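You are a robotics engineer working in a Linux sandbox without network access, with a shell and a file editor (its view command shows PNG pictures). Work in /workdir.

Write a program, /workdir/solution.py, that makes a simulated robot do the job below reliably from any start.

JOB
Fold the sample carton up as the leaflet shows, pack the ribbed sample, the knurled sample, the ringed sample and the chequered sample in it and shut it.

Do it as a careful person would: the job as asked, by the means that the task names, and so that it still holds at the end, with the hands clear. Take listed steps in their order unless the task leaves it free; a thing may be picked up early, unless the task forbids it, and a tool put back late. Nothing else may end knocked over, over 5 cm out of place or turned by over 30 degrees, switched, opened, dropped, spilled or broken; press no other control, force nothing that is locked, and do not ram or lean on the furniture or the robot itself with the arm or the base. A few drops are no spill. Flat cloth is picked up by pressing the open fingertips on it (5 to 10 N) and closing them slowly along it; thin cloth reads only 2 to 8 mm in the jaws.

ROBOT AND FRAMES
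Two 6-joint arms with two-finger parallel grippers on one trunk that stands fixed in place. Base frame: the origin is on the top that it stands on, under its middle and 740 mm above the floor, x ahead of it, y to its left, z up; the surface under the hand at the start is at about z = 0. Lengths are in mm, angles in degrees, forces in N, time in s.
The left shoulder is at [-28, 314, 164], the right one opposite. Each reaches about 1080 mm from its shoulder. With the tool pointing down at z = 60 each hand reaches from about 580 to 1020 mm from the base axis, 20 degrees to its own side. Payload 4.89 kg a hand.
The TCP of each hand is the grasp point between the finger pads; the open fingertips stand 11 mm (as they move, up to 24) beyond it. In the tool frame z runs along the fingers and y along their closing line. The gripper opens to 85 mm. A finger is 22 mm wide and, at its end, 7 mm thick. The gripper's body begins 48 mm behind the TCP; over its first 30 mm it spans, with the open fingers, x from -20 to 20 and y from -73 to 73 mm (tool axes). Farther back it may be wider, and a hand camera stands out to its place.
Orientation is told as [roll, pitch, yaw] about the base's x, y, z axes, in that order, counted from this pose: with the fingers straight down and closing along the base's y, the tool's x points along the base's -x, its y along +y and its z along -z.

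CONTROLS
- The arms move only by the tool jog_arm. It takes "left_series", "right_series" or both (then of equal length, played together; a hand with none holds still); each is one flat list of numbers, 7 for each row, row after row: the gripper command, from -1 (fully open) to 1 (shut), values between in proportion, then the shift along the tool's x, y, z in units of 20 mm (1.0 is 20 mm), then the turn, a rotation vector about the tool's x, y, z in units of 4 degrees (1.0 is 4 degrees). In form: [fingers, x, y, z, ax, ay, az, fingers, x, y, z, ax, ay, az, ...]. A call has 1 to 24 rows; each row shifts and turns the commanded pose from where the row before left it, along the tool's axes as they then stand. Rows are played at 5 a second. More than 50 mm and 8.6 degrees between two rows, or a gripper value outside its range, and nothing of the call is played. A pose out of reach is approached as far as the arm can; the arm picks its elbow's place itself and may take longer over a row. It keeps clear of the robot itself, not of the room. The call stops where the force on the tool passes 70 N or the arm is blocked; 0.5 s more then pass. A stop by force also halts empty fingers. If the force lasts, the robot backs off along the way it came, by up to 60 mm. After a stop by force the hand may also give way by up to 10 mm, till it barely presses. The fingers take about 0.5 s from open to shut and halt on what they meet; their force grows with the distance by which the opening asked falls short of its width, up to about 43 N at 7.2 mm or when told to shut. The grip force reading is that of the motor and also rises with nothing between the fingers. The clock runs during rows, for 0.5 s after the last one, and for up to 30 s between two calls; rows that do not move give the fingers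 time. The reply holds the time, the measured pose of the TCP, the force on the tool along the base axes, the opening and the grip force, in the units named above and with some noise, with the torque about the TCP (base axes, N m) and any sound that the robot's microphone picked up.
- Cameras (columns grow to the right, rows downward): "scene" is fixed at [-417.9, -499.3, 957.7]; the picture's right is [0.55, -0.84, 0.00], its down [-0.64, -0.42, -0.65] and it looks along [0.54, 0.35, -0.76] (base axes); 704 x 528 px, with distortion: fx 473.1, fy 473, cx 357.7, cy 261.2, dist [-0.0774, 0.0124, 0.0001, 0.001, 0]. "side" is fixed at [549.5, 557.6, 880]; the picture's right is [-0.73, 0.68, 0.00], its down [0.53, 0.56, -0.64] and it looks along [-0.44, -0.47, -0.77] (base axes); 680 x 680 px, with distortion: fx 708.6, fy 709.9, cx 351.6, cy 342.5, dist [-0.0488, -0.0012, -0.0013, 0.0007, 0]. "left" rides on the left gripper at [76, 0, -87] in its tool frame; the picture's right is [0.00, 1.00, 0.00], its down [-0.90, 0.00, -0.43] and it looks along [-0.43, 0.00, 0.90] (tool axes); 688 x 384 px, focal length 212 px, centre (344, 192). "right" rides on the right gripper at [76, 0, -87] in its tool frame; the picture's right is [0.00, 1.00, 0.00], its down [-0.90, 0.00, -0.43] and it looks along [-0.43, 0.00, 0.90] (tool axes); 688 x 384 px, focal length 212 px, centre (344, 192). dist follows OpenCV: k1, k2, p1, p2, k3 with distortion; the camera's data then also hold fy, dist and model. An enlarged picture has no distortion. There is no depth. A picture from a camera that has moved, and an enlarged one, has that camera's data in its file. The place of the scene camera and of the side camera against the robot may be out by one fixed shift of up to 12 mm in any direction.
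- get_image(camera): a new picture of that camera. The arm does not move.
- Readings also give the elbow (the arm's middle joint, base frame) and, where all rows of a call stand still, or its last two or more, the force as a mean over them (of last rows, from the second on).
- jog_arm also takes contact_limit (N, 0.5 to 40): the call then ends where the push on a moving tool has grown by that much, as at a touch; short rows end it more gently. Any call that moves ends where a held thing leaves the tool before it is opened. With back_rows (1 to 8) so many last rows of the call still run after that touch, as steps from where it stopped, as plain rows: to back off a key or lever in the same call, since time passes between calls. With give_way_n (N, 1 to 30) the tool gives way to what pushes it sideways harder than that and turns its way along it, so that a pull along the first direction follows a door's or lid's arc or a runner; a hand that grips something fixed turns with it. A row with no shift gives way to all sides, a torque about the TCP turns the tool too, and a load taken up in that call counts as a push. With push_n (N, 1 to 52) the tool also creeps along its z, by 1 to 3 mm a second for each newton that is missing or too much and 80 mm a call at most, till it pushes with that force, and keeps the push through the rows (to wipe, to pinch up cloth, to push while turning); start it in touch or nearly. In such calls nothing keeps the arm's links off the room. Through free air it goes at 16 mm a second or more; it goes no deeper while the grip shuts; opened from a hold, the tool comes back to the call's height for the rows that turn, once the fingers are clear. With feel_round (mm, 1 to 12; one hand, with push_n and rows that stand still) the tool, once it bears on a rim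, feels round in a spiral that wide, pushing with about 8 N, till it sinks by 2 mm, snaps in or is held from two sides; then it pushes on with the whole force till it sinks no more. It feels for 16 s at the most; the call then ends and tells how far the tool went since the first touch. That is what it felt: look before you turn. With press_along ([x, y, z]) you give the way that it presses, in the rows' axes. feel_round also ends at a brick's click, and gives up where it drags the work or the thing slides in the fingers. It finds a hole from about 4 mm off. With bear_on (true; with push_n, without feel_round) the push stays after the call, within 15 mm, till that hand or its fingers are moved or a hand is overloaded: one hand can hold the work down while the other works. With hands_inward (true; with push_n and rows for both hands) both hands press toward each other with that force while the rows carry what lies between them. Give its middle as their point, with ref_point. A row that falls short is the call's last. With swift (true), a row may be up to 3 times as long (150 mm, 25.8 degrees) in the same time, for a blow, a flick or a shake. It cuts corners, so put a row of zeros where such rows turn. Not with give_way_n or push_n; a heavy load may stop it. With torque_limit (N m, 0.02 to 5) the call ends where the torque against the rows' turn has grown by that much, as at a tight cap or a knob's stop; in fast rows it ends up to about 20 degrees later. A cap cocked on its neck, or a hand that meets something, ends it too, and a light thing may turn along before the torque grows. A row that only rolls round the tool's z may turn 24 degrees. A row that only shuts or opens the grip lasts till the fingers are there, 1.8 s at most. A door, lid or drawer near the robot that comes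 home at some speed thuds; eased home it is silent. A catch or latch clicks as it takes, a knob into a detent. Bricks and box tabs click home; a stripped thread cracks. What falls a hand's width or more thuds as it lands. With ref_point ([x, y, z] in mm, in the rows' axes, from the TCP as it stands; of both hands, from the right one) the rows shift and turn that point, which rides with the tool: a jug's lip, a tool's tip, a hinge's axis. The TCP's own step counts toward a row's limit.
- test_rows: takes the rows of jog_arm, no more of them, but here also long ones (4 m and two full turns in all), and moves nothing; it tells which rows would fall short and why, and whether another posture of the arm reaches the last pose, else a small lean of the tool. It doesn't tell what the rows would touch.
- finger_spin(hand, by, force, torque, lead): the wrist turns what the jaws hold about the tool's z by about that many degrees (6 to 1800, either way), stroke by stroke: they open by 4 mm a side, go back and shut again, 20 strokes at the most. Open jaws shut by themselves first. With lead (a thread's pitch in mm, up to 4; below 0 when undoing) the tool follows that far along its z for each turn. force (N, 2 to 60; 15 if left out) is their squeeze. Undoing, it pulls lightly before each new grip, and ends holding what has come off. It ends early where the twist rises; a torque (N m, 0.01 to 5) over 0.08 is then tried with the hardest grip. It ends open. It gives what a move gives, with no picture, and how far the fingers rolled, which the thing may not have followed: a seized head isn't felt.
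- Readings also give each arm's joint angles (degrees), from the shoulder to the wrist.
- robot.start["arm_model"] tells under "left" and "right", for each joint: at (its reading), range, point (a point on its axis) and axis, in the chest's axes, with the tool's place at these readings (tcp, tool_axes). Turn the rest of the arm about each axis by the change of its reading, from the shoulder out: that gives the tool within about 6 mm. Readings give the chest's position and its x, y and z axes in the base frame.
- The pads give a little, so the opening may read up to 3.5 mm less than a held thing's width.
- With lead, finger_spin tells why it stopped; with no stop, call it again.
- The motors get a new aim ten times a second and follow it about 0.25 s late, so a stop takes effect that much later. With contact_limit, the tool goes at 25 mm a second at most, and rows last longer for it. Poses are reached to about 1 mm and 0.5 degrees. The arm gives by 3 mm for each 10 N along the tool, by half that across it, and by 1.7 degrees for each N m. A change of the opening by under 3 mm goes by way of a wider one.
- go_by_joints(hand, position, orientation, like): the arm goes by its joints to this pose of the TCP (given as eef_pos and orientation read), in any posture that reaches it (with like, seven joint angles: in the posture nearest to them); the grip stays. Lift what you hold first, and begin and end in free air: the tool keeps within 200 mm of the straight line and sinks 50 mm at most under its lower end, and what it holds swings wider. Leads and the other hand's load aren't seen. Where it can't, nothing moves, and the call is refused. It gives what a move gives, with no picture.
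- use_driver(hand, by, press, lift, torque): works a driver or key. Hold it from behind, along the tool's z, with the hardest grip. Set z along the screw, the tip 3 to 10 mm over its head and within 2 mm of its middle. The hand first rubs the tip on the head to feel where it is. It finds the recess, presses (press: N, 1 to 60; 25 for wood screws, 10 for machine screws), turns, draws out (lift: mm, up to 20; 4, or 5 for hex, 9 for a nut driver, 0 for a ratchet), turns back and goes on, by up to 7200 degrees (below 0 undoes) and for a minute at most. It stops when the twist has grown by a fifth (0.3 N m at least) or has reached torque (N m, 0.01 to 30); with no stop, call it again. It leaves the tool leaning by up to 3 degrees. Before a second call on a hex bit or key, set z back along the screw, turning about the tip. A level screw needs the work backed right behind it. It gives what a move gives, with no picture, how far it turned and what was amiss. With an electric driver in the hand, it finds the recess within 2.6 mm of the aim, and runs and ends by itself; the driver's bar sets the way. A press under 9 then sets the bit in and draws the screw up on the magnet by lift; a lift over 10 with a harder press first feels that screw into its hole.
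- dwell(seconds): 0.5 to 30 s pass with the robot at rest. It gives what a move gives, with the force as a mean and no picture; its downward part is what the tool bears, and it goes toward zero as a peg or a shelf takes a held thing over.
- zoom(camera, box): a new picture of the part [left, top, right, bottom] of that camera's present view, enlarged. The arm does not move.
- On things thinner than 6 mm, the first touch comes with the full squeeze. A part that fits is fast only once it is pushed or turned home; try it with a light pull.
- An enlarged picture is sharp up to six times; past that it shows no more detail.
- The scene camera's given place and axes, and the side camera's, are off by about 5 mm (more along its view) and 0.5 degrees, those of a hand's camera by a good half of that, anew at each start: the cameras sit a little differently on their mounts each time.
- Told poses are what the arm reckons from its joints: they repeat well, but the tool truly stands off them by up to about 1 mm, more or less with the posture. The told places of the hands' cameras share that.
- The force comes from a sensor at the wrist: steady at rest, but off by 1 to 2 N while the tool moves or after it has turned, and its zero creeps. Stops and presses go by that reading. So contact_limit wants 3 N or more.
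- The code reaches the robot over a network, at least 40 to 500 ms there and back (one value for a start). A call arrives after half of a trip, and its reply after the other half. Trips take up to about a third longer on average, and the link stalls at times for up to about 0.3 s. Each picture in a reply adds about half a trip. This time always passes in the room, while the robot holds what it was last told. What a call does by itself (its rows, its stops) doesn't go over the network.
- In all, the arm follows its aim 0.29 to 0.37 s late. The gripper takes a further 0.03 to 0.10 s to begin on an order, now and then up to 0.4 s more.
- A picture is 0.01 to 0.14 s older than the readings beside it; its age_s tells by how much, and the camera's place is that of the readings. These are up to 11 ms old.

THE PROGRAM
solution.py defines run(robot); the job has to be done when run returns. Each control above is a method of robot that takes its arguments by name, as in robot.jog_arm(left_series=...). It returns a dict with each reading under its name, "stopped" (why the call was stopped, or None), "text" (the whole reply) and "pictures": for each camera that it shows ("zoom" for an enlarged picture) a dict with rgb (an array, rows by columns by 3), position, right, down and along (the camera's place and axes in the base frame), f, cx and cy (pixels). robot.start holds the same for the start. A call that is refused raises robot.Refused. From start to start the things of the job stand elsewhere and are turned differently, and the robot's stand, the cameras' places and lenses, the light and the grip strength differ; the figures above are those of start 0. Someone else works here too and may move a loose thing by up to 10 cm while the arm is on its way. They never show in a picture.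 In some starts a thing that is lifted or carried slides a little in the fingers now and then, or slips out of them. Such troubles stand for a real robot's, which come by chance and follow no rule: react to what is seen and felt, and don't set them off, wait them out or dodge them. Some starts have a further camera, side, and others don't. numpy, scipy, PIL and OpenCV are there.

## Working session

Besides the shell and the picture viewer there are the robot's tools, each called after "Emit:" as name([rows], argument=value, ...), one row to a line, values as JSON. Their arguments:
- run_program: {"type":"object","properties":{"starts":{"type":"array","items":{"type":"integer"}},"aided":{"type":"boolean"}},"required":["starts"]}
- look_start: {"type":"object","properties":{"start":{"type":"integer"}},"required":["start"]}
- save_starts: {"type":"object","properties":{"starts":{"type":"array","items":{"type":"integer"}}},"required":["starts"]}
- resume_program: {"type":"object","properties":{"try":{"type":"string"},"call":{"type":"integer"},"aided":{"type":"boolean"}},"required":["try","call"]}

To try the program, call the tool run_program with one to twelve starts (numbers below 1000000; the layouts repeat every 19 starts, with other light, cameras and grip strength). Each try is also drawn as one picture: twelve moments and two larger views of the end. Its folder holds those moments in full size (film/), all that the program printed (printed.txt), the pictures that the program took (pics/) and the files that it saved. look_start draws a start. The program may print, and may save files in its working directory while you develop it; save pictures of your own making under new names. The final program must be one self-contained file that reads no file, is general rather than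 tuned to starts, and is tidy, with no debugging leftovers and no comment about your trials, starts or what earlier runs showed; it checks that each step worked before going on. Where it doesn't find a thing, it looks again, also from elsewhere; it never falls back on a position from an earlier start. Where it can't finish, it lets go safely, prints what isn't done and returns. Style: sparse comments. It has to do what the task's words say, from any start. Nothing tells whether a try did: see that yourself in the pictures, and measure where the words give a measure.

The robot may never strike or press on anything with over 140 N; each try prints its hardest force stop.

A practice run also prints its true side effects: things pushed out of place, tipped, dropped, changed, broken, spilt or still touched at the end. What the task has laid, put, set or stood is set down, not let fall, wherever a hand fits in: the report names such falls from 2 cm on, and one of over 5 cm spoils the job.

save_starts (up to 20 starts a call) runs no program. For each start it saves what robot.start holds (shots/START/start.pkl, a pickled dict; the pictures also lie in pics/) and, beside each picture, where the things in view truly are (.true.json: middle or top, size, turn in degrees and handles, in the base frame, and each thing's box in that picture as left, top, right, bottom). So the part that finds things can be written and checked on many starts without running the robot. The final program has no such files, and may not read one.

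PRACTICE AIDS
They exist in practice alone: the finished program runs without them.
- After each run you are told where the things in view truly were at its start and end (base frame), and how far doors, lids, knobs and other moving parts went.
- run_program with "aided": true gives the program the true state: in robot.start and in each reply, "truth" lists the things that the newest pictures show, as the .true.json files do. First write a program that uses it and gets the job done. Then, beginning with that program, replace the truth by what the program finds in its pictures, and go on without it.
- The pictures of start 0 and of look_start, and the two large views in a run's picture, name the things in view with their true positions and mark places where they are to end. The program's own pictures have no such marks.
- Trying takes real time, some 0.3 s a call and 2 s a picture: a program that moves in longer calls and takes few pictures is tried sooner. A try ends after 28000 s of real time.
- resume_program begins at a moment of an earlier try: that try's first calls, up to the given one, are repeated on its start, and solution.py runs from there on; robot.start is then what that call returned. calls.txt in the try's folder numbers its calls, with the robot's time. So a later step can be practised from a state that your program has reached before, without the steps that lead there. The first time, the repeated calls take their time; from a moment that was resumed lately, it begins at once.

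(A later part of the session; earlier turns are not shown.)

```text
truly, at the end (base frame, mm): sample carton middle [135.0, 111.0, 2.0], turned -149.0 degrees; ribbed sample middle [169.0, 133.0, 12.0], turned -149.0 degrees; sample carton inside top [136.0, 109.0, 3.0], turned -149.0 degrees; knurled sample middle [172.0, 69.0, 12.0], turned 122.0 degrees; ringed sample middle [105.0, 83.0, 12.0], turned 121.0 degrees; chequered sample middle [106.0, 139.0, 12.0], turned 31.0 degrees; sample carton left side middle [205.0, 153.0, 27.0], turned to 89.4 degrees (shut 90.0, open 0.0); sample carton left lid wing middle [203.0, 147.0, 31.0], turned to 90.6 degrees (shut 90.0, open 0.0); sample carton left front ear middle [137.0, 209.0, 27.0], turned to 89.6 degrees (shut 90.0, open 0.0); sample carton wall top middle [92.0, 182.0, 53.0], turned to 83.3 degrees (shut 90.0, open 0.0); sample carton lid middle [139.0, 105.0, 51.0], turned to 93.3 degrees (shut 90.0, open 0.0); sample carton lid flap middle [96.0, 175.0, 29.0], turned to 86.4 degrees (shut 90.0, open 0.0); sample carton inner wall middle [94.0, 179.0, 28.0], turned to 95.8 degrees (shut 90.0, open 0.0); sample carton front wall middle [90.0, 185.0, 27.0], turned to 89.5 degrees (shut 90.0, open 0.0); sample carton left back ear middle [224.0, 67.0, 27.0], turned to 89.5 degrees (shut 90.0, open 0.0); sample carton leaflet middle [443.0, 93.0, 133.0], turned -88.0 degrees
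truly, parts that move: sample carton left side turns from 90 (shut) to 0 (open) degrees: -0 at the start, -0 to 146.8 on the way, 89.4 at the end; sample carton left back ear turns from 90 (shut) to 0 (open) degrees: 0 at the start, -27.9 to 155.9 on the way, 89.5 at the end; sample carton left front ear turns from 90 (shut) to 0 (open) degrees: -0 at the start, -27.9 to 153.9 on the way, 89.6 at the end; sample carton back wall turns from 90 (shut) to 0 (open) degrees: -0 at the start, -2.9 to 90.5 on the way, 87.6 at the end; sample carton right back ear turns from 90 (shut) to 0 (open) degrees: 0 at the start, -27.9 to 153.7 on the way, 89.6 at the end; sample carton right side turns from 90 (shut) to 0 (open) degrees: -0 at the start, -0 to 146.6 on the way, 88.9 at the end; sample carton lid turns from 90 (shut) to 0 (open) degrees: 0 at the start, -0.9 to 93.3 on the way, 93.3 at the end; sample carton left lid wing turns from 90 (shut) to 0 (open) degrees: 0 at the start, 0 to 158.5 on the way, 90.6 at the end
Trying again: there is no clear way for the arms

start 126: the program ran to its end; ended at 1089 s after 535 calls; force stops 0; side effects: none; picture: runs/070_start126/film.png
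truly, at the start (base frame, mm): sample carton middle [72.0, 182.0, 2.0], turned 168.0 degrees; ribbed sample middle [172.0, -270.0, 16.0], turned -99.0 degrees; sample carton inside top [72.0, 180.0, 3.0], turned 168.0 degrees; knurled sample middle [247.0, -284.0, 16.0], turned -103.0 degrees; ringed sample middle [321.0, -299.0, 16.0], turned -99.0 degrees; chequered sample middle [396.0, -314.0, 16.0], turned -103.0 degrees; sample carton leaflet middle [492.0, 83.0, 133.0], turned -75.0 degrees
truly, at the end (base frame, mm): sample carton middle [211.0, 112.0, 2.0], turned -175.0 degrees; ribbed sample middle [250.0, 118.0, 12.0], turned 5.0 degrees; sample carton inside top [212.0, 110.0, 3.0], turned -175.0 degrees; knurled sample middle [228.0, 64.0, 12.0], turned -85.0 degrees; ringed sample middle [169.0, 99.0, 12.0], turned 6.0 degrees; chequered sample middle [198.0, 157.0, 12.0], turned -84.0 degrees; sample carton leaflet middle [492.0, 83.0, 133.0], turned -75.0 degrees; sample carton left lid wing middle [288.0, 115.0, 32.0], turned to 91.0 degrees (shut 90.0, open 0.0); sample carton left side middle [293.0, 119.0, 27.0], turned to 89.8 degrees (shut 90.0, open 0.0); sample carton left back ear middle [271.0, 33.0, 27.0], turned to 89.5 degrees (shut 90.0, open 0.0); sample carton lid middle [212.0, 105.0, 52.0], turned to 92.9 degrees (shut 90.0, open 0.0); sample carton back wall middle [219.0, 25.0, 27.0], turned to 87.5 degrees (shut 90.0, open 0.0); sample carton wall top middle [204.0, 195.0, 53.0], turned to 85.2 degrees (shut 90.0, open 0.0); sample carton lid flap middle [205.0, 187.0, 30.0], turned to 86.8 degrees (shut 90.0, open 0.0); sample carton inner wall middle [205.0, 191.0, 28.0], turned to 94.0 degrees (shut 90.0, open 0.0);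 sample carton front wall middle [204.0, 198.0, 27.0], turned to 89.5 degrees (shut 90.0, open 0.0)
truly, parts that move: sample carton left side turns from 90 (shut) to 0 (open) degrees: -0 at the start, -0 to 146.7 on the way, 89.8 at the end; sample carton left front ear turns from 90 (shut) to 0 (open) degrees: -0 at the start, -27.9 to 156.3 on the way, 89.6 at the end; sample carton front wall turns from 90 (shut) to 0 (open) degrees: -0 at the start, -0 to 90.5 on the way, 89.5 at the end; sample carton wall top turns from 90 (shut) to 0 (open) degrees: -0 at the start, -0 to 86.7 on the way, 85.2 at the end; sample carton left back ear turns from 90 (shut) to 0 (open) degrees: 0 at the start, -27.9 to 154.1 on the way, 89.5 at the end; sample carton back wall turns from 90 (shut) to 0 (open) degrees: -0 at the start, -7.1 to 90.5 on the way, 87.5 at the end; sample carton right side turns from 90 (shut) to 0 (open) degrees: -0 at the start, -0 to 147 on the way, 89.1 at the end; sample carton right back ear turns from 90 (shut) to 0 (open) degrees: 0 at the start, -28.8 to 155.8 on the way, 89.5 at the end
```

```bash
cd /workdir; ls runs/070_start117 runs/070_start117/pics | tail -50; tail -75 runs/070_start117/calls.txt | cut -c1-150
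```

```text
634_right.json
634_right.png
642_zoom.json
642_zoom.png
645_right.json
645_right.png
650_left.json
650_left.png
653_left.json
653_left.png
657_right.json
657_right.png
661_right.json
661_right.png
664_right.json
664_right.png
668_left.json
668_left.png
671_left.json
671_left.png
672_right.json
672_right.png
675_left.json
675_left.png
676_right.json
676_right.png
679_left.json
679_left.png
680_right.json
680_right.png
681_left.json
681_left.png
682_right.json
682_right.png
685_left.json
685_left.png
686_right.json
686_right.png
689_left.json
689_left.png
690_right.json
690_right.png
693_left.json
693_left.png
694_right.json
694_right.png
697_left.json
697_left.png
698_right.json
698_right.png
568 1175.0 s jog_arm
569 1175.1 s get_image
570 1175.3 s test_rows
571 1177.8 s jog_arm
572 1177.8 s get_image
573 1180.4 s jog_arm
574 1182.3 s jog_arm
575 1183.7 s jog_arm
576 1185.0 s jog_arm
577 1185.1 s test_rows
578 1189.6 s jog_arm
579 1189.7 s get_image
580 1191.3 s jog_arm
581 1194.9 s jog_arm
582 1196.6 s jog_arm
583 1197.8 s jog_arm
584 1198.0 s test_rows
585 1203.5 s jog_arm
586 1204.4 s jog_arm
587 1204.4 s zoom
588 1204.9 s test_rows
589 1208.3 s jog_arm
590 1208.4 s get_image
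591 1208.7 s test_rows
592 1214.2 s jog_arm
593 1217.4 s jog_arm
594 1217.5 s get_image
595 1217.8 s test_rows
596 1221.4 s jog_arm
597 1221.5 s get_image
598 1221.9 s test_rows
599 1227.4 s jog_arm
600 1230.6 s jog_arm
601 1230.7 s get_image
602 1231.0 s test_rows
603 1236.5 s jog_arm
604 1238.1 s jog_arm
605 1238.2 s get_image
606 1238.5 s test_rows
607 1242.5 s jog_arm
608 1242.6 s get_image
609 1243.0 s test_rows
610 1248.4 s jog_arm
611 1250.3 s jog_arm
612 1250.3 s get_image
613 1250.5 s test_rows
614 1254.5 s jog_arm
615 1254.6 s get_image
616 1254.7 s get_image
617 1254.8 s test_rows
618 1258.5 s jog_arm
619 1258.5 s get_image
620 1258.7 s get_image
621 1259.3 s test_rows
622 1262.1 s jog_arm
623 1262.2 s get_image
624 1262.3 s get_image
625 1262.5 s get_image
626 1262.6 s get_image
627 1263.2 s test_rows
628 1266.0 s jog_arm
629 1266.1 s get_image
630 1266.2 s get_image
631 1266.3 s test_rows
632 1270.0 s jog_arm
633 1270.0 s get_image
634 1270.1 s get_image
635 1270.7 s test_rows
636 1274.0 s jog_arm
637 1274.0 s get_image
638 1274.2 s get_image
639 1274.3 s test_rows
640 1278.0 s jog_arm
641 1278.0 s get_image
642 1278.1 s get_image
```

View /workdir/runs/070_start117/film.png

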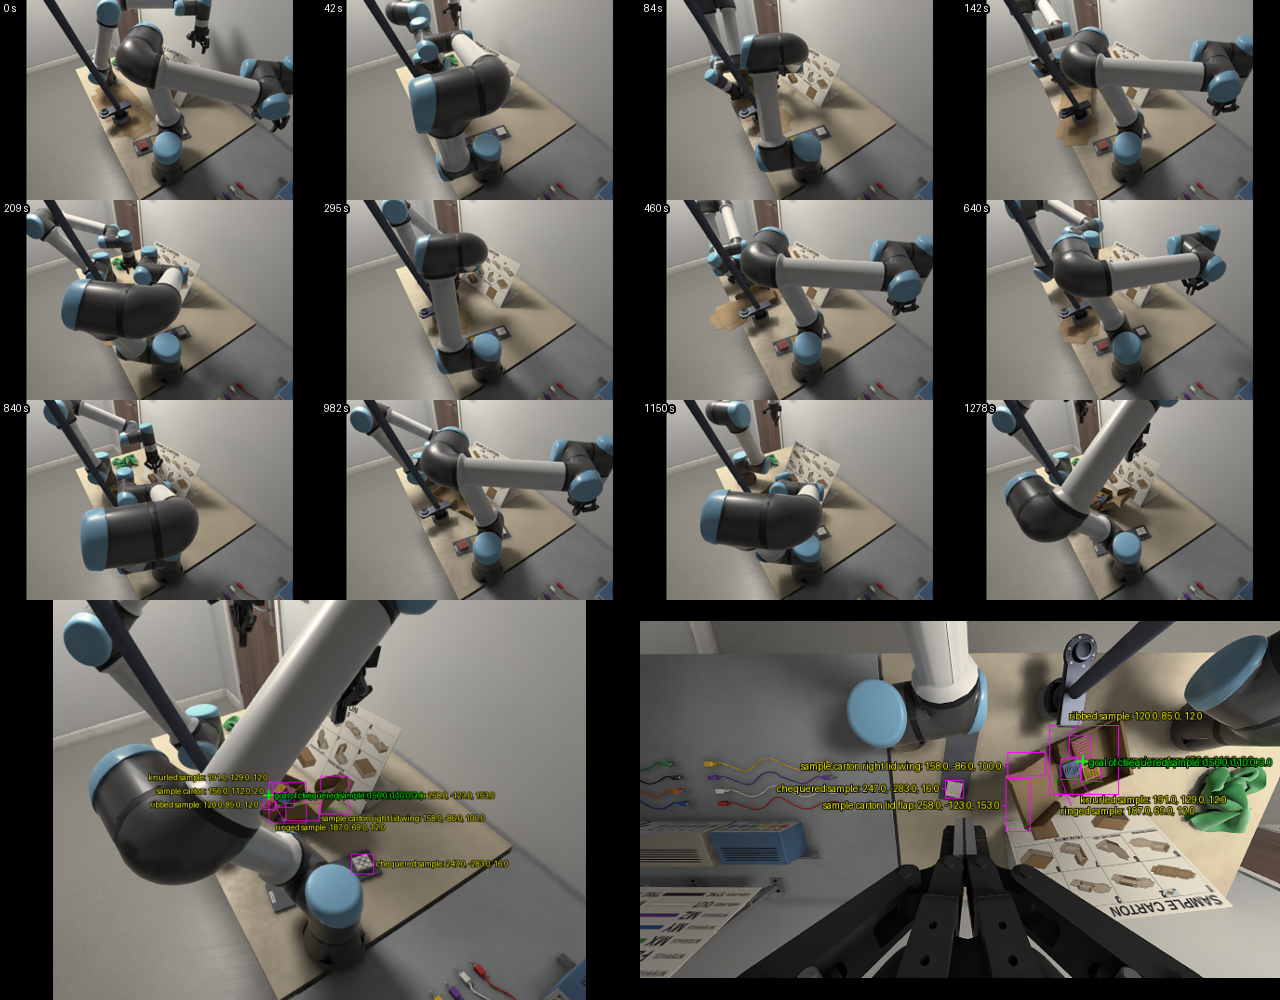

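View /workdir/runs/070_start119/film.png

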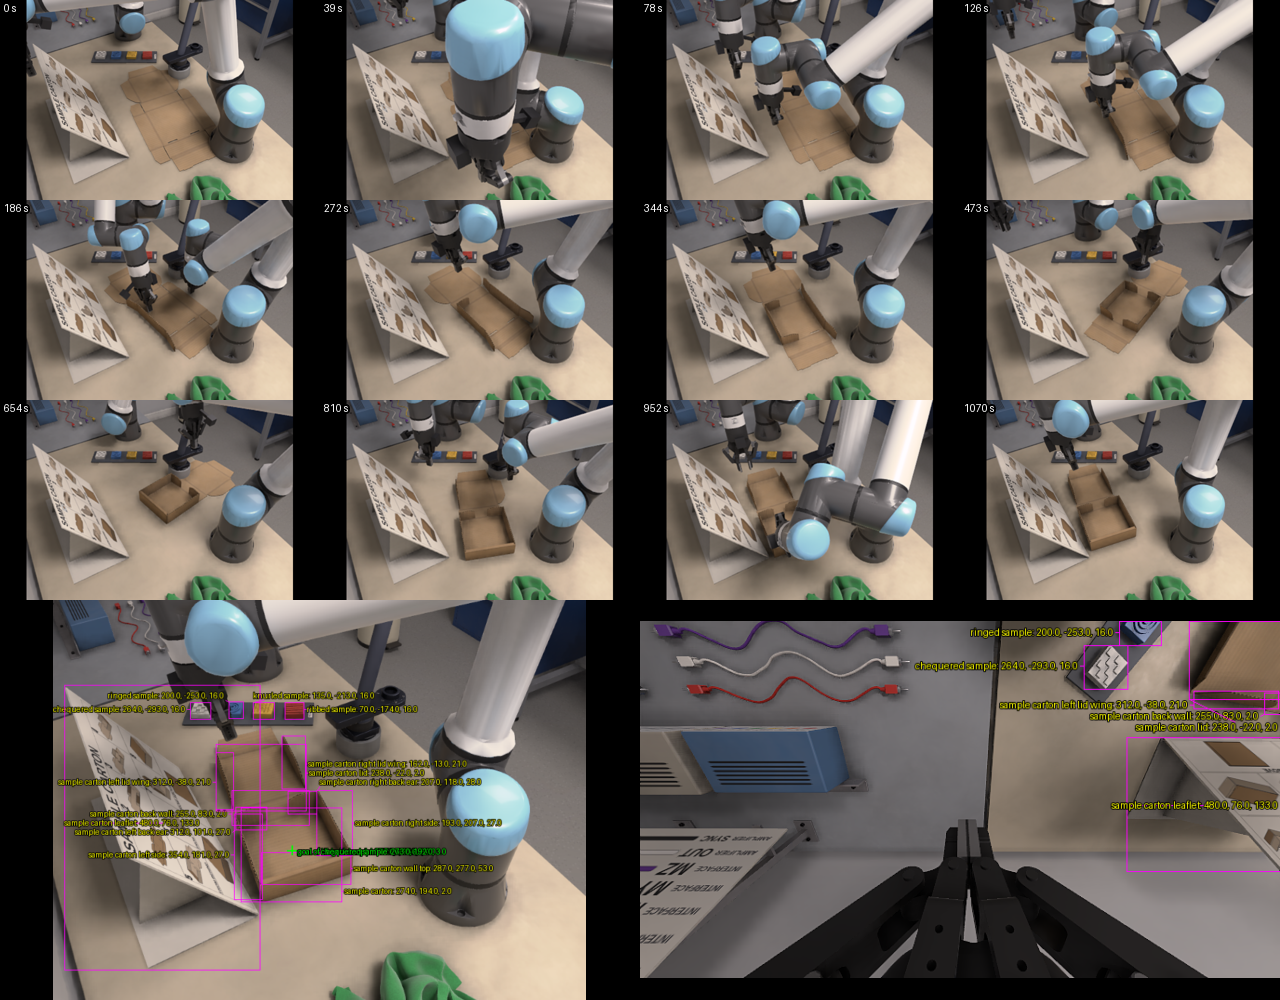

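```bash
cd /workdir; cat see.py | sed -n 1,150p; cat st.py
```

```text
# Pictures

EYE = V(76, 0, -87)
LENS = np.array([[0, 1, 0], [-.903, 0, -.43], [-.43, 0, .903]])
OVERVIEWS = 0 * Z, V(-70, -110, 40), V(40, 100, -40), V(-40, 0, 90)
UNEXPLORED = 500, 0, 0, 250, 600, 280, 0
TABLE = np.mgrid[0:380:10, -550:380:10, 0:1].reshape(3, -1).T
SAMPLES = 'ribbed', 'knurled', 'ringed', 'chequered'
THICK = {'board': 7, **dict.fromkeys(SAMPLES, 16.5)}
# From -1 (unlike) to 1 (like), by the logarithms of warmth, greenness and brightness against those of the table.
CUES = {'card': lambda w, g, l: (w - .11) / .09,
        'paper': lambda w, g, l: np.minimum(np.minimum((.03 * l - .04 - w) / .035, (w + .3) / .05), (l + .7) / .2),
        'board': lambda w, g, l: np.minimum(np.minimum((-.13 - w) / .1, (w + .6) / .1), (-.15 - l) / .2),
        'ribbed': lambda w, g, l: (-.19 - g) / .16,
        'knurled': lambda w, g, l: np.minimum((g - .085) / .07, (w - .2) / .15),
        'ringed': lambda w, g, l: (-.45 - w) / .25,
        'chequered': lambda w, g, l: np.minimum(np.minimum((-.05 - w) / .07, (w + .21) / .05), (l + .8) / .35)}


def view_pose(eye, cam):
    """The shut hand with its camera at eye, looking down past the fingers."""
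    R = tool(level(cam), -level(cam), 10)
    return pose(eye + R @ (Z * 24 - EYE), R)


def behind_balls(eye, points, balls):
    c = balls[:, :3] - eye
    miss = dot(c, c) - balls[:, 3] ** 2
    far = np.linalg.norm(points - eye, axis=1)[:, None]
    t = (points - eye) / far @ c.T
    return ((miss > 0) & (miss < t * t) & (t > 0) & (t < far)).any(1)


def rim_of(outline, step):
    """Points along a level outline, and the way out at each."""
    corners, rim = np.c_[outline, np.zeros(len(outline))], []
    for a, b in zip(corners, np.roll(corners, 1, 0)):
        out, n = unit(np.cross(b - a, Z)), max(1, round(np.linalg.norm(b - a) / step))
        out *= np.sign(out @ (a - corners.mean(0)))
        rim += [(a + (b - a) * (k + .5) / n, out) for k in range(n)]
    return np.array(rim)


def card_edges():
    rims = [rim_of(panel[3], 4) for panel in PANELS.values()]
    sides = [rim_of(panel[3], 999)[np.minimum(np.arange(8), len(panel[3]) - 1)] for panel in PANELS.values()]
    bounds = np.array([np.c_[s[:, 1, :2], -dot(s[:, 0], s[:, 1])].T for s in sides])
    return np.repeat(np.arange(len(rims)), [len(r) for r in rims]), np.vstack(rims), bounds


EDGE_PANEL, EDGES, BOUNDS = card_edges()


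class Camera:
    """What is learnt of a hand's camera: how it sits off its told pose, and how it shows the table's colour."""

    def __init__(self):
        self.error, self.table = np.zeros(6), V(.2, .02, 4.85)


class View:
    def __init__(self, camera, picture, balls):
        self.camera, self.picture, self.balls, self.cues = camera, picture, balls, {}
        r, g, b = np.log(cv2.GaussianBlur(picture['rgb'].astype(np.float32), (0, 0), .8) + 4).transpose(2, 0, 1)
        self.maps = np.stack([r - b, g - (r + b) / 2, (r + g + b) / 3])
        self.f, self.centre, self.size = picture['f'], V(picture['cx'], picture['cy']), V(*r.shape[::-1])
        self.told = V(*picture['position']), np.array([picture[k] for k in ('right', 'down', 'along')], float)
        pixels = np.mgrid[:r.shape[0] // 4, :r.shape[1] // 4][::-1].transpose(1, 2, 0) * 4 + 1.5
        hidden = behind_balls(self.told[0], self.told[0] + unit(self.rays(pixels.reshape(-1, 2))) * 1500, balls)
        clear = cv2.erode(np.uint8(~hidden).reshape(pixels.shape[:2]), np.ones((3, 3)))
        self.clear = cv2.resize(clear, r.shape[::-1], interpolation=cv2.INTER_NEAREST).astype(np.float32)
        self.clear[[0, -1]] = self.clear[:, [0, -1]] = 0

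    @property
    def pose(self):
        (eye, axes), error = self.told, self.camera.error
        return eye + error[:3] @ axes, cv2.Rodrigues(np.radians(error[3:]))[0] @ axes

    def rays(self, pixels):
        return np.c_[(pixels - self.centre) / self.f, np.ones(len(pixels))] @ self.pose[1]

    def project(self, points):
        eye, axes = self.pose
        p = (points - eye) @ axes.T
        return p[..., :2] / np.maximum(p[..., 2:], .01) * self.f + self.centre

    def read(self, image, pixels):
        return ndimage.map_coordinates(image, [pixels[..., 1], pixels[..., 0]], order=1, mode='nearest')

    def sees(self, points):
        return self.read(self.clear, self.project(points)) > .99

    def colours(self, points):
        return np.stack([self.read(m, self.project(points[self.sees(points)])) for m in self.maps], 1)

    def cue(self, name):
        if name not in self.cues:
            self.cues[name] = np.float32(np.clip(CUES[name](*self.maps - self.camera.table[:, None, None]), -1, 1))
        return self.cues[name]

    def contrast(self, name, rim, reach, spots, yaw):
        """For a rim laid at each of the spots: the summed fall of a cue across it, and how much of it is in view."""
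        eye, axes = self.pose
        reach += 1.6 * eye[2] / self.f
        p, out = to_base((0, 0, yaw), rim).transpose(1, 0, 2)
        p = p - Z * THICK.get(name, 0) * (dot(eye - spots.mean(0) - p, out) > 0)[:, None]
        probes = p + out * reach * V(-1, 1)[:, None, None]
        x, y, z = np.float32(axes @ (spots - eye).T)[:, :, None, None] + np.float32(probes @ axes.T).transpose(2, 0, 1)[:, None]
        scale, (width, height) = np.float32(self.f) / np.maximum(z, 1), self.size.astype(int)
        i = np.clip(y * scale + np.float32(self.centre[1] + .5), 0, height - 1).astype(np.int32) * width
        i += np.clip(x * scale + np.float32(self.centre[0] + .5), 0, width - 1).astype(np.int32)
        like, seen = self.cue(name).take(i), self.clear.take(i).prod(1)
        return ((like[:, 0] - np.maximum(like[:, 1], -.6) + .4) / 2 * seen).sum(1), seen.sum(1)


def hunt(views, name, rim, near, span, turn, step, fine=1.):
    """The place (x, y, yaw), within span and turn of near, where a rim bounds a cue; None if it does so nowhere."""
    lever, least = np.linalg.norm(rim[:, 0, :2], axis=1).mean(), {'paper': .38, 'card': .45, 'board': .45}.get(name, .52)

    def scan(middle, span, turn, step, rim):
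        ticks = lambda half, gap: np.arange(-math.ceil(half / gap), math.ceil(half / gap) + 1) * gap
        spots = V(*middle[:2], 0) + np.array([(x, y, 0) for x in ticks(span[0], step) for y in ticks(span[1], step)])
        found = []
        for yaw in middle[2] + ticks(turn, math.degrees(step / lever)):
            total, seen = np.sum([v.contrast(name, rim, .7 * step, spots, yaw) for v in views], 0)
            gain = total - .85 * least * seen
            k = gain.argmax()
            found.append((gain[k], V(*spots[k, :2], yaw), total[k] > least * max(seen[k], .3 * len(rim))))
        return sorted(found, key=lambda f: -f[0])

    found = scan(near, span, turn, step, rim[::1 + len(rim) // 70])[:5]
    while step > fine:
        step /= 2
        found = [scan(f[1], (2 * step,) * 2, math.degrees(2 * step / lever), step, rim)[0] for f in found]
        found = sorted(found, key=lambda f: -f[0])[:-2 if len(found) > 2 else 1]
    return found[0][1] if found[0][2] else None


def box_rim(length, width, z, step):
    return rim_of(mirrored([(length / 2, -width / 2), (length / 2, width / 2)]), step) + [Z * z, 0 * Z]


LEAFLET_RIM = box_rim(420, 301, 0, 20) @ rv(X, 61.6).T + [V(0, -25, 132.5), 0 * Z]
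BOARD_RIM = box_rim(316, 90, 7, 12)
BLANK_RIM = EDGES[((EDGES[:, 0] + 6 * EDGES[:, 1])[:, :2] @ BOUNDS[:, :2] + BOUNDS[:, 2:]).max(2).min(0) > 0][::2]


def sample_rim(floor):
# state tool: fake robot at a given state
import sys; sys.path.insert(0,"/workdir")
import sys; sys.argv=[sys.argv[0],'0','0','0']
src=open('/workdir/dry.py').read().split("import os; os.chdir")[0]
exec(src)
from solution import *
import solution as S
def state(lay,place,folds,samples):
    global f
    f=Fake(lay); b=S.Job(S.Spy(f)); f.job=b
    b.blocks=list(LAYS[lay][1]); b.place=V(*place); b.latched=True
    b.shape=Shape({**DOUBLE_WALL,'flap':54,('wing',1):92,('wing',-1):91,'back':36.5,'lid':-.8,**folds})
    b.samples={k:V(*v) for k,v in samples.items()}
    sh,pl_=b.shape,b.place; b.shape=Shape({}); b.place=None; b.arrange(PARK); b.shape,b.place=sh,pl_
    return b
def from_pic(b,h,f):
    j=json.load(open(f)); axes=np.array([j[k] for k in ('right','down','along')]); R=axes.T@LENS
    u,_,vt=np.linalg.svd(R); R=u@vt; tcp=V(*j['position'])-R@EYE
    sh,pl_=b.shape,b.place; b.shape=Shape({}); b.place=None
    b.play({h:pose(tcp+R[:,2]*24,R)}); b.shape,b.place=sh,pl_
import cv2
def pview(run,name,table=None):
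    f='/workdir/runs/%s/pics/%s'%(run,name); j=json.load(open(f+'.json')); j['rgb']=cv2.imread(f+'.png')[:,:,::-1].copy()
    axes=np.array([j[k] for k in ('right','down','along')]); R=axes.T@LENS; tcp=V(*j['position'])-R@EYE
    hb=hand_balls(j.get('w',0.)); hb[:,:3]=hb[:,:3]@R.T+tcp
    cam=Camera()
    v=View(cam,j,np.vstack([hb,MAST]))
    return v
def draw(v,place,shape,col=(0,255,0),im=None):
    im=v.picture['rgb'][:,:,::-1].copy() if im is None else im
    for n,p in PANELS.items():
        c=v.project(to_base(place,shape.points(n,p[3]))); cv2.polylines(im,[np.int32(c*8)],True,col,1,cv2.LINE_AA,3)
    return im
def mont(g,cols):
    g=list(g)+[0*g[0]]*(-len(g)%cols); cv2.imwrite('/workdir/tmp/v.png',np.vstack([np.hstack(g[i:i+cols]) for i in range(0,len(g),cols)]))
OPEN=Shape({**DOUBLE_WALL,'flap':54,('wing',1):92,('wing',-1):91,'back':36.,'lid':0.01})
import glob,os
def calib(run,place):
    zs=[os.path.basename(f)[:-4] for f in sorted(glob.glob('/workdir/runs/%s/pics/*zoom.png'%run))][:6]
    cams={h:Camera() for h in SIDE}; vs=[]
    for k,n in enumerate(zs):
        v=pview(run,n); v.camera=cams['left' if k<3 else 'right']; vs.append(v)
    p,_=fit_carton(vs,V(*place),Shape({}),[],(24,20,10,6,4,3,2,2),[*cams.values()])
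    print(zs,p,[round(edges_found([v],p,Shape({}))[0],2) for v in vs],{h:c.error for h,c in cams.items()})
    return cams
def locate(v,shape,creases=('back','lid','flap')):
    eye=v.pose[0]; best=None; ax=v.pose[1]
    a=np.degrees(np.arctan2(ax[0][1],ax[0][0]))-90
    for psi in (a,a+180):
        c=V(*eye[:2],0)+rv(Z,psi)@V(0,95,0); p0=V(c[0],c[1],psi)
        g=hunt([v],'card',silhouette(v,p0,shape),p0,(140,140),50,12,3)
        if g is None: continue
        p,s=read_carton(v,g,shape,list(creases),DOUBLE_WALL); e=edges_found([v],p,s)[0]
        if best is None or e>best[0]: best=e,p,s
    return best
```

```bash
cd /workdir; ls runs/070_start119; tail -130 runs/070_start119/calls.txt | cut -c1-200 | tr '\n' ';' | sed 's/ s jog_arm/j/g; s/ s test_rows/t/g; s/ s get_image/i/g'; ls runs/070_start119/pics | grep png | tail -32 | tr '\n' ' '; cat core.py
```

```text
calls.txt
film
film.png
pics
printed.txt
solution.py
340 802.1j;341 802.4 s zoom;342 804.0t;343 809.7j;344 812.0j;345 812.3i;346 812.7i;347 814.3j;348 816.5j;349 816.7t;350 819.2j;351 822.2j;352 823.3j;353 825.3j;354 826.6j;355 828.0j;356 831.7j;357 836.2j;358 846.1 s dwell;359 848.4j;360 849.9j;361 850.3t;362 856.0j;363 858.5j;364 858.8 s zoom;365 861.5t;366 864.3j;367 864.6i;368 866.2j;369 868.3j;370 869.8j;371 872.3j;372 874.0j;373 874.3t;374 877.6j;375 877.9 s zoom;376 881.6t;377 887.5j;378 888.5j;379 888.8i;380 889.3i;381 890.9j;382 893.1j;383 893.3t;384 895.8j;385 897.5j;386 899.4j;387 901.3j;388 901.7t;389 907.5j;390 908.5j;391 908.9 s zoom;392 913.3t;393 919.6j;394 922.3j;395 922.6i;396 923.1i;397 924.8j;398 926.8j;399 927.1t;400 929.6j;401 931.4j;402 933.2j;403 935.2j;404 935.5t;405 941.3j;406 942.6j;407 942.9 s zoom;408 947.1t;409 952.2j;410 952.5i;411 953.0i;412 954.6j;413 956.7j;414 956.9t;415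 959.6j;416 961.3j;417 963.2j;418 965.1j;419 965.5t;420 971.2j;421 972.3j;422 972.6 s zoom;423 976.8t;424 983.2j;425 983.5i;426 983.9i;427 985.5j;428 987.6j;429 987.9t;430 990.4j;431 992.1j;432 994.0j;433 995.9j;434 996.3t;435 1002.0j;436 1003.1j;437 1003.4 s zoom;438 1007.5t;439 1013.8j;440 1014.9j;441 1015.1i;442 1015.6i;443 1017.2j;444 1019.4j;445 1019.7t;446 1022.2j;447 1023.9j;448 1025.7j;449 1027.6j;450 1028.0t;451 1033.6j;452 1034.7j;453 1035.0 s zoom;454 1039.3t;455 1045.7j;456 1048.4j;457 1048.8i;458 1049.3i;459 1050.9j;460 1053.0j;461 1053.3t;462 1055.8j;463 1057.5j;464 1059.4j;465 1061.3j;466 1061.7t;467 1067.4j;468 1069.8j;469 1070.1 s zoom;327_zoom.png 331_right.png 332_left.png 351_zoom.png 356_right.png 357_left.png 379_zoom.png 382_left.png 390_zoom.png 395_left.png 396_right.png 415_zoom.png 418_left.png 426_zoom.png 430_right.png 431_left.png 443_zoom.png 447_right.png 448_left.png 459_zoom.png 463_right.png 464_left.png 475_zoom.png 478_right.png 479_left.png 491_zoom.png 495_right.png 496_left.png 507_zoom.png 511_right.png 512_left.png 524_zoom.png 

def tip_corner(R, way):
    """From the middle of the shut fingertips to their corner that leads along way."""
    return sum(R[:, i] * half * np.clip(200 * (R[:, i] @ way), -1, 1) for i, half in ((0, 11), (1, 6.5)))


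class Path:
    """Fingertip places, tool axes and openings."""

    def __init__(self, steps):
        steps = list(steps)
        if not steps:
            raise Failed('the fingers find no room')
        self.tip, self.R, self.w = (np.array(x, float) for x in zip(*steps))

    def __len__(self):
        return len(self.w)

    def __iter__(self):
        return zip(self.tip, self.R, self.w)

    def __getitem__(self, i):
        return Path([(self.tip[k], self.R[k], self.w[k]) for k in np.atleast_1d(np.arange(len(self))[i])])

    def __add__(self, other):
        return Path([*self, *other])

    def shifted(self, d):
        return Path(zip(self.tip + d, self.R, self.w))

    def placed(self, at):
        return Path(zip(to_base(at, self.tip), rv(Z, at[2]) @ self.R, self.w))

    def opened(self, w):
        """The same poses of the wrist with another opening."""
        return Path(zip(self.tcp + self.R[:, :, 2] * tip_z(w), self.R, np.full(len(self), w)))

    def few(self, n):
        return self[np.unique(np.linspace(0, len(self) - 1, n).astype(int))]

    @property
    def tcp(self):
        return self.tip - self.R[:, :, 2] * tip_z(self.w)[:, None]

    def arm(self, h):
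        return Arm(h, self.tcp, self.R, self.w)

    def dense(self, step=45., turn=8.):
        out = [next(iter(self))]
        for (p, R, w), (q, Q, v) in zip(self, list(self)[1:]):
            r = Rot.from_matrix(R.T @ Q).as_rotvec()
            far = np.linalg.norm(q - Q[:, 2] * tip_z(v) - p + R[:, 2] * tip_z(w))
            n = max(1, math.ceil(far / step), math.ceil(np.degrees(np.linalg.norm(r)) / turn))
            out += [(p + (q - p) * k / n, R @ cv2.Rodrigues(r * k / n)[0], w + (v - w) * k / n) for k in range(1, n + 1)]
        return Path(out)

    def rows(self):
        P, R, out = self.tcp, self.R, []
        for k in range(1, len(self)):
            out += [np.clip(1 - 2 * self.w[k] / 85, -1, 1), *(R[k - 1].T @ (P[k] - P[k - 1]) / 20),
                    *(Rot.from_matrix(R[k - 1].T @ R[k]).as_rotvec(degrees=True) / 4)]
        return [float(x) for x in out]


def pose(tip, R, w=0.):
    return Path([(tip, R, w)])


def joined(paths):
    return Path(step for path in paths for step in path)


def evened(paths):
    """The paths of both hands, the shorter one waiting at its end."""
    n = max(map(len, paths.values()))
    return {h: p[np.minimum(np.arange(n), len(p) - 1)] for h, p in paths.items()}


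class Hands:
    """Plays paths and keeps track of where the hands were told to be."""

    def __init__(self, robot):
        self.robot, self.last, self.clicks = robot, robot.start, 0
        self.at = {h: self.read(h, self.width(h)) for h in SIDE}

    def read(self, h, w=None):
        w = self.at[h].w[0] if w is None else w
        R = Rot.from_euler('xyz', self.last[h + '_orientation'], degrees=True).as_matrix() * (-1, 1, -1)
        return pose(V(*self.last[h + '_eef_pos']) + R[:, 2] * tip_z(w), R, w)

    def force(self, h):
        return V(*self.last[h + '_wrist_force'])

    def width(self, h):
        return self.last[h + '_grip_width']

    def play(self, paths, step=45., carrying=False, **options):
        """Runs the paths; tells why if the robot stopped on the way."""
        for _ in range(60):
            paths = evened({h: (self.at[h] + p).dense(step) for h, p in paths.items()})
            n = max(map(len, paths.values()))
            self.last = self.robot.jog_arm(**{h + '_series': p[:25].rows() for h, p in paths.items()}, **options)
            self.clicks += str(self.last.get('heard')).count('click')
            stop = self.last['stopped']
            row = re.search(r'row (\d+)', stop or '')
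            done = min(n - 1, int(row[1]) if row else 24)
            for h, p in paths.items():
                off = np.linalg.norm(self.read(h, p.w[done]).tip - p.tip[done])
                slack = (4 if h + ' hand out of reach' in self.last['text'] else 14) + np.linalg.norm(self.force(h)) / 2
                if not stop and 'push_n' not in options and off > slack:
                    stop = 'the %s arm fell short' % h
            for h, p in paths.items():
                self.at[h] = self.read(h, p.w[done]) if stop or 'push_n' in options else p[done]
            # Card that springs off a pushing finger counts as a lost load; that is no reason to end.
            if stop and (carrying or 'left the tool' not in stop):
                return stop
            if not stop and done == n - 1:
                return None
            paths = {h: p[done + (not stop):] for h, p in paths.items()}
        return 'the hands make no headway'

    def possible(self, paths):
        rows = {h + '_series': p.few(25).rows() for h, p in paths.items()}
        try:
            return 'fall short' not in self.robot.test_rows(**rows)['text']
        except self.robot.Refused:
            return True

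    def must(self, paths, **options):
        stop = self.play(paths, **options)
        if stop:
            raise Failed(stop)

    def grip(self, h, w):
        self.must({h: self.at[h].opened(w)[[0, 0, 0]]})

    def dwell(self, seconds):
        self.last = self.robot.dwell(seconds=seconds)
```

```bash
cd /workdir; cat > tmp/m1.py <<'E'
import cv2,numpy as np
def m(run,names,out,cols=2,W=688):
    g=[]
    for n in names:
        im=cv2.imread(f'runs/{run}/pics/{n}.png'); im=cv2.resize(im,(W,W*384//688)); cv2.putText(im,n,(5,18),0,.6,(0,255,0),2); g.append(im)
    g+= [0*g[0]]*(-len(g)%cols)
    cv2.imwrite(out,np.vstack([np.hstack(g[i:i+cols]) for i in range(0,len(g),cols)]))
m('070_start117',['642_zoom','645_right','650_left','653_left','657_right','661_right'],'tmp/v.png')
m('070_start119',['426_zoom','430_right','431_left','443_zoom','448_left','524_zoom'],'tmp/w.png')
E
python3 tmp/m1.py; sed -n 100,212p ops.py
```

```text
    """From behind the resting lid till it is most of the way down; if it is bent already, the back wall is pushed up with it."""
    if shape['lid'] > 22:
        hinge, turn = V(0, -86.5, 52.5), rv(X, 12)
        end = lid_pose(u, R, 68)
        path = pose(hinge + turn @ (end.tip[0] - hinge) - Y * 2, turn @ R, 70.)
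    else:
        ahead, angles = R[:, 1] * np.sign(R[1, 1]), np.linspace(max(19, lid_slope(shape) - 9), 88, 10)
        path = Path((on_lid(V(u, -300.5, 0), a, 0) + R[:, 2] * 22 - ahead * 47.5, R, 70.) for a in angles)
        path = sum((lid_pose(u, R, a) for a in range(0, 57, 4)), path)
    rear = min(shape.points(name, PANELS[name][3])[:, 1].min() for name in LID[:2])
    return (path[0].shifted(Y * min(-1, rear - 55 - path.tip[0, 1])) + path).dense(27)


def lid_slope(shape):
    return shape['back'] + .76 * shape['lid']


def tuck_pose(u, R, lid, flap):
    return pose(on_lid(V(u, -322, 0), 90, lid, flap) - tip_corner(R, -Y - Z), R)


BASE_SPOTS = [(u, v, 3) for u in (-45, 0, 45) for v in (-62, -30, 0, 30, 62)]
LID_SPOTS = [(u, v, 3) for u in (-40, 0, 40) for v in (-160, -200, -240, -275)]
WALL_SPOTS = [(u, 84, 54.5) for u in (-55, -28, 0, 28, 55)]


def flat_spots(shape):
    front = [(u, v, 3) for u in (-50, 0, 50) for v in (115, 172)]
    return BASE_SPOTS + LID_SPOTS + ([] if 'inner' in shape.raised else front)


def panel_task(shape, name, depth, top, along, spots):
    _, crease, out, _ = PANELS[name]
    edge, ways = abs(np.cross(Z, out)), []
    for x in along:
        hinge = V(*crease, 1.5) + edge * x
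        near = [s for s in spots if abs(V(*s) @ edge - x) <= 75]
        for cam in (1, -1):
            for tilt in (0, 15, -15, 30, -30):
                R = tool(out * cam, edge, tilt)
                path = pry_path(hinge, out, depth, R)[0].shifted(out * 8 + Z * 4) + fold_path(hinge, out, depth, R, top)
                ways.append(dict(cost=abs(tilt), path=path, spots=near, args=(hinge, out, depth, R), top=top))
    return Task(name, ways, [shape] + [shape.but({name: a}) for a in (12, 50, 90, 120, top)])


def side_task(shape, name):
    return panel_task(shape, name, 50, 153, (0, 30, -30, 60, -60), BASE_SPOTS)


def wing_task(shape, name):
    return panel_task(shape, name, 43, 158, (-232, -208, -256), LID_SPOTS)


def flap_task(shape, name):
    return panel_task(shape, name, 43, 102, (0, 30, -30), LID_SPOTS)


def ear_task(shape, name):
    _, s, t = name
    leans = [V(x, y, 0) for x in (0, 15, 30, -15) for y in (0, 15, -15, 30, -30)]
    ways = [dict(cost=np.linalg.norm(lean), path=ear_path(s, t, cam, lean, shape[name] + 3), spots=flat_spots(shape))
            for cam in (1, -1) for lean in leans]
    return Task(name, ways, [shape] + [shape.but({name: a, ('side', s): 88}) for a in (45, 90, 125, 156)])


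def stand_task(shape, name):
    ways = [dict(cost=10 * (u == 0), path=stand_path(u, R)[0].shifted(Z * 2.7) + stand_path(u, R), args=(u, R),
                 spots=[s for s in BASE_SPOTS if abs(s[0] - u) < 50])
            for u in (0, 42, -42) for R in (tool(Y), tool(-Y))]
    return Task(name, ways, [shape.but({'front': a, 'top': b, 'inner': b}) for a, b in ((0, 0), (0, 3), (10, 12), (25, 12), (50, 10))])


def roll_task(shape, name):
    presses = [pose(V(u, 81.5 - 8 * max(0, R[1, 2]), 64) - tip_corner(R, -Z), R)
               for u in (0, 28, -28, 52, -52) for R, tilt in HOLDS if tilt < 40]
    sprung = shape['front'] > 75 or shape['top'] + shape['inner'] > 85
    spots = [s for s in BASE_SPOTS if s[1] <= 0] + (LID_SPOTS if sprung else [])
    ways = [dict(cost=abs(tilt), path=path, spots=spots, stay=path[-1])
            for u in (0, 42, -42) for cam in (1, -1) for tilt in (0, 15, -15, 30, -30) for R in [tool(X * cam, X, tilt)]
            for path in [gather_path(u, R, shape['front']) if sprung else roll_path(u, R)]]
    stages = ((45, 50, 65), (90, 50, 65)) if sprung else ((15, 0, 0), (45, 10, 10), (90, 15, 15), (90, 70, 20))
    shapes = [shape.but({'front': a, 'top': b, 'inner': c}) for a, b, c in stages]
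    return Task(name, ways, shapes, presses, [45 * abs(p.R[0, 1, 2]) + 8 * abs(p.R[0, 0, 2]) for p in presses])


def lift_task(shape, name, spots=BASE_SPOTS + WALL_SPOTS):
    folds = lift_folds(shape)
    ways = [dict(cost=abs(first) + abs(last - 40), path=lift_path(s, cam, first, last, folds), spots=spots)
            for s in (1, -1) for cam in (1, -1) for first in (0, -15, 15, 30) for last in (40, 48)]
    return Task(name, ways, [shape.but({'back': a, 'lid': b}) for a, b in folds[[0, 4, 8, 12, 16, 19]]])


def shut_task(shape, name):
    leans = (0, 15, -15, 30, -30)
    tucks = [(u, rv(Y, aside) @ tool(Y * cam, Y, ahead))
             for u in (0, 25, -25) for cam in (1, -1) for ahead in (12, 25) for aside in leans]
    then = [tuck_pose(u, R, 68, 25).shifted(Y * 38 + Z * 8) + tuck_pose(u, R, 68, 53) + tuck_pose(u, R, 79, 102) for u, R in tucks]
    ways = [dict(cost=abs(aside), path=shut_path(u, R, shape), spots=WALL_SPOTS, args=(u, R),
                 stay=lid_pose(u, R, 68) + lid_pose(u, R, 90))
            for u in (0, 25, -25) for cam in (1, -1) for aside in leans[:3] for R in [rv(Y, aside) @ tool(X * cam, -Y, 28)]]
    stages = (min(70, lid_slope(shape)), 0), (70, 0), (90, 0), (90, 25), (90, 35), (90, 43), (90, 50), (90, 57)
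    shapes = [shape.but({'back': a, 'lid': b, 'flap': 38}) for a, b in stages]
    return Task(name, ways, shapes, then, [-15 * R[2, 2] ** 2 for _, R in tucks], tucks)


SLOTS = [(V(41, 2, 3), Y), (V(-41, -9, 3), Y), (V(11, -52, 3), X), (V(-11, 45, 3), X)]


def sample_pose(foot, across, tilt):
    """The fingers shut on a sample that stands at foot, closing along across."""
    cam = np.cross(across, Z)
    R = tool(cam, cam, tilt)
    return pose(foot + Z * (3.5 - tip_corner(R, -Z)[2]) - cam * tilt / 7, R, 46.)
```

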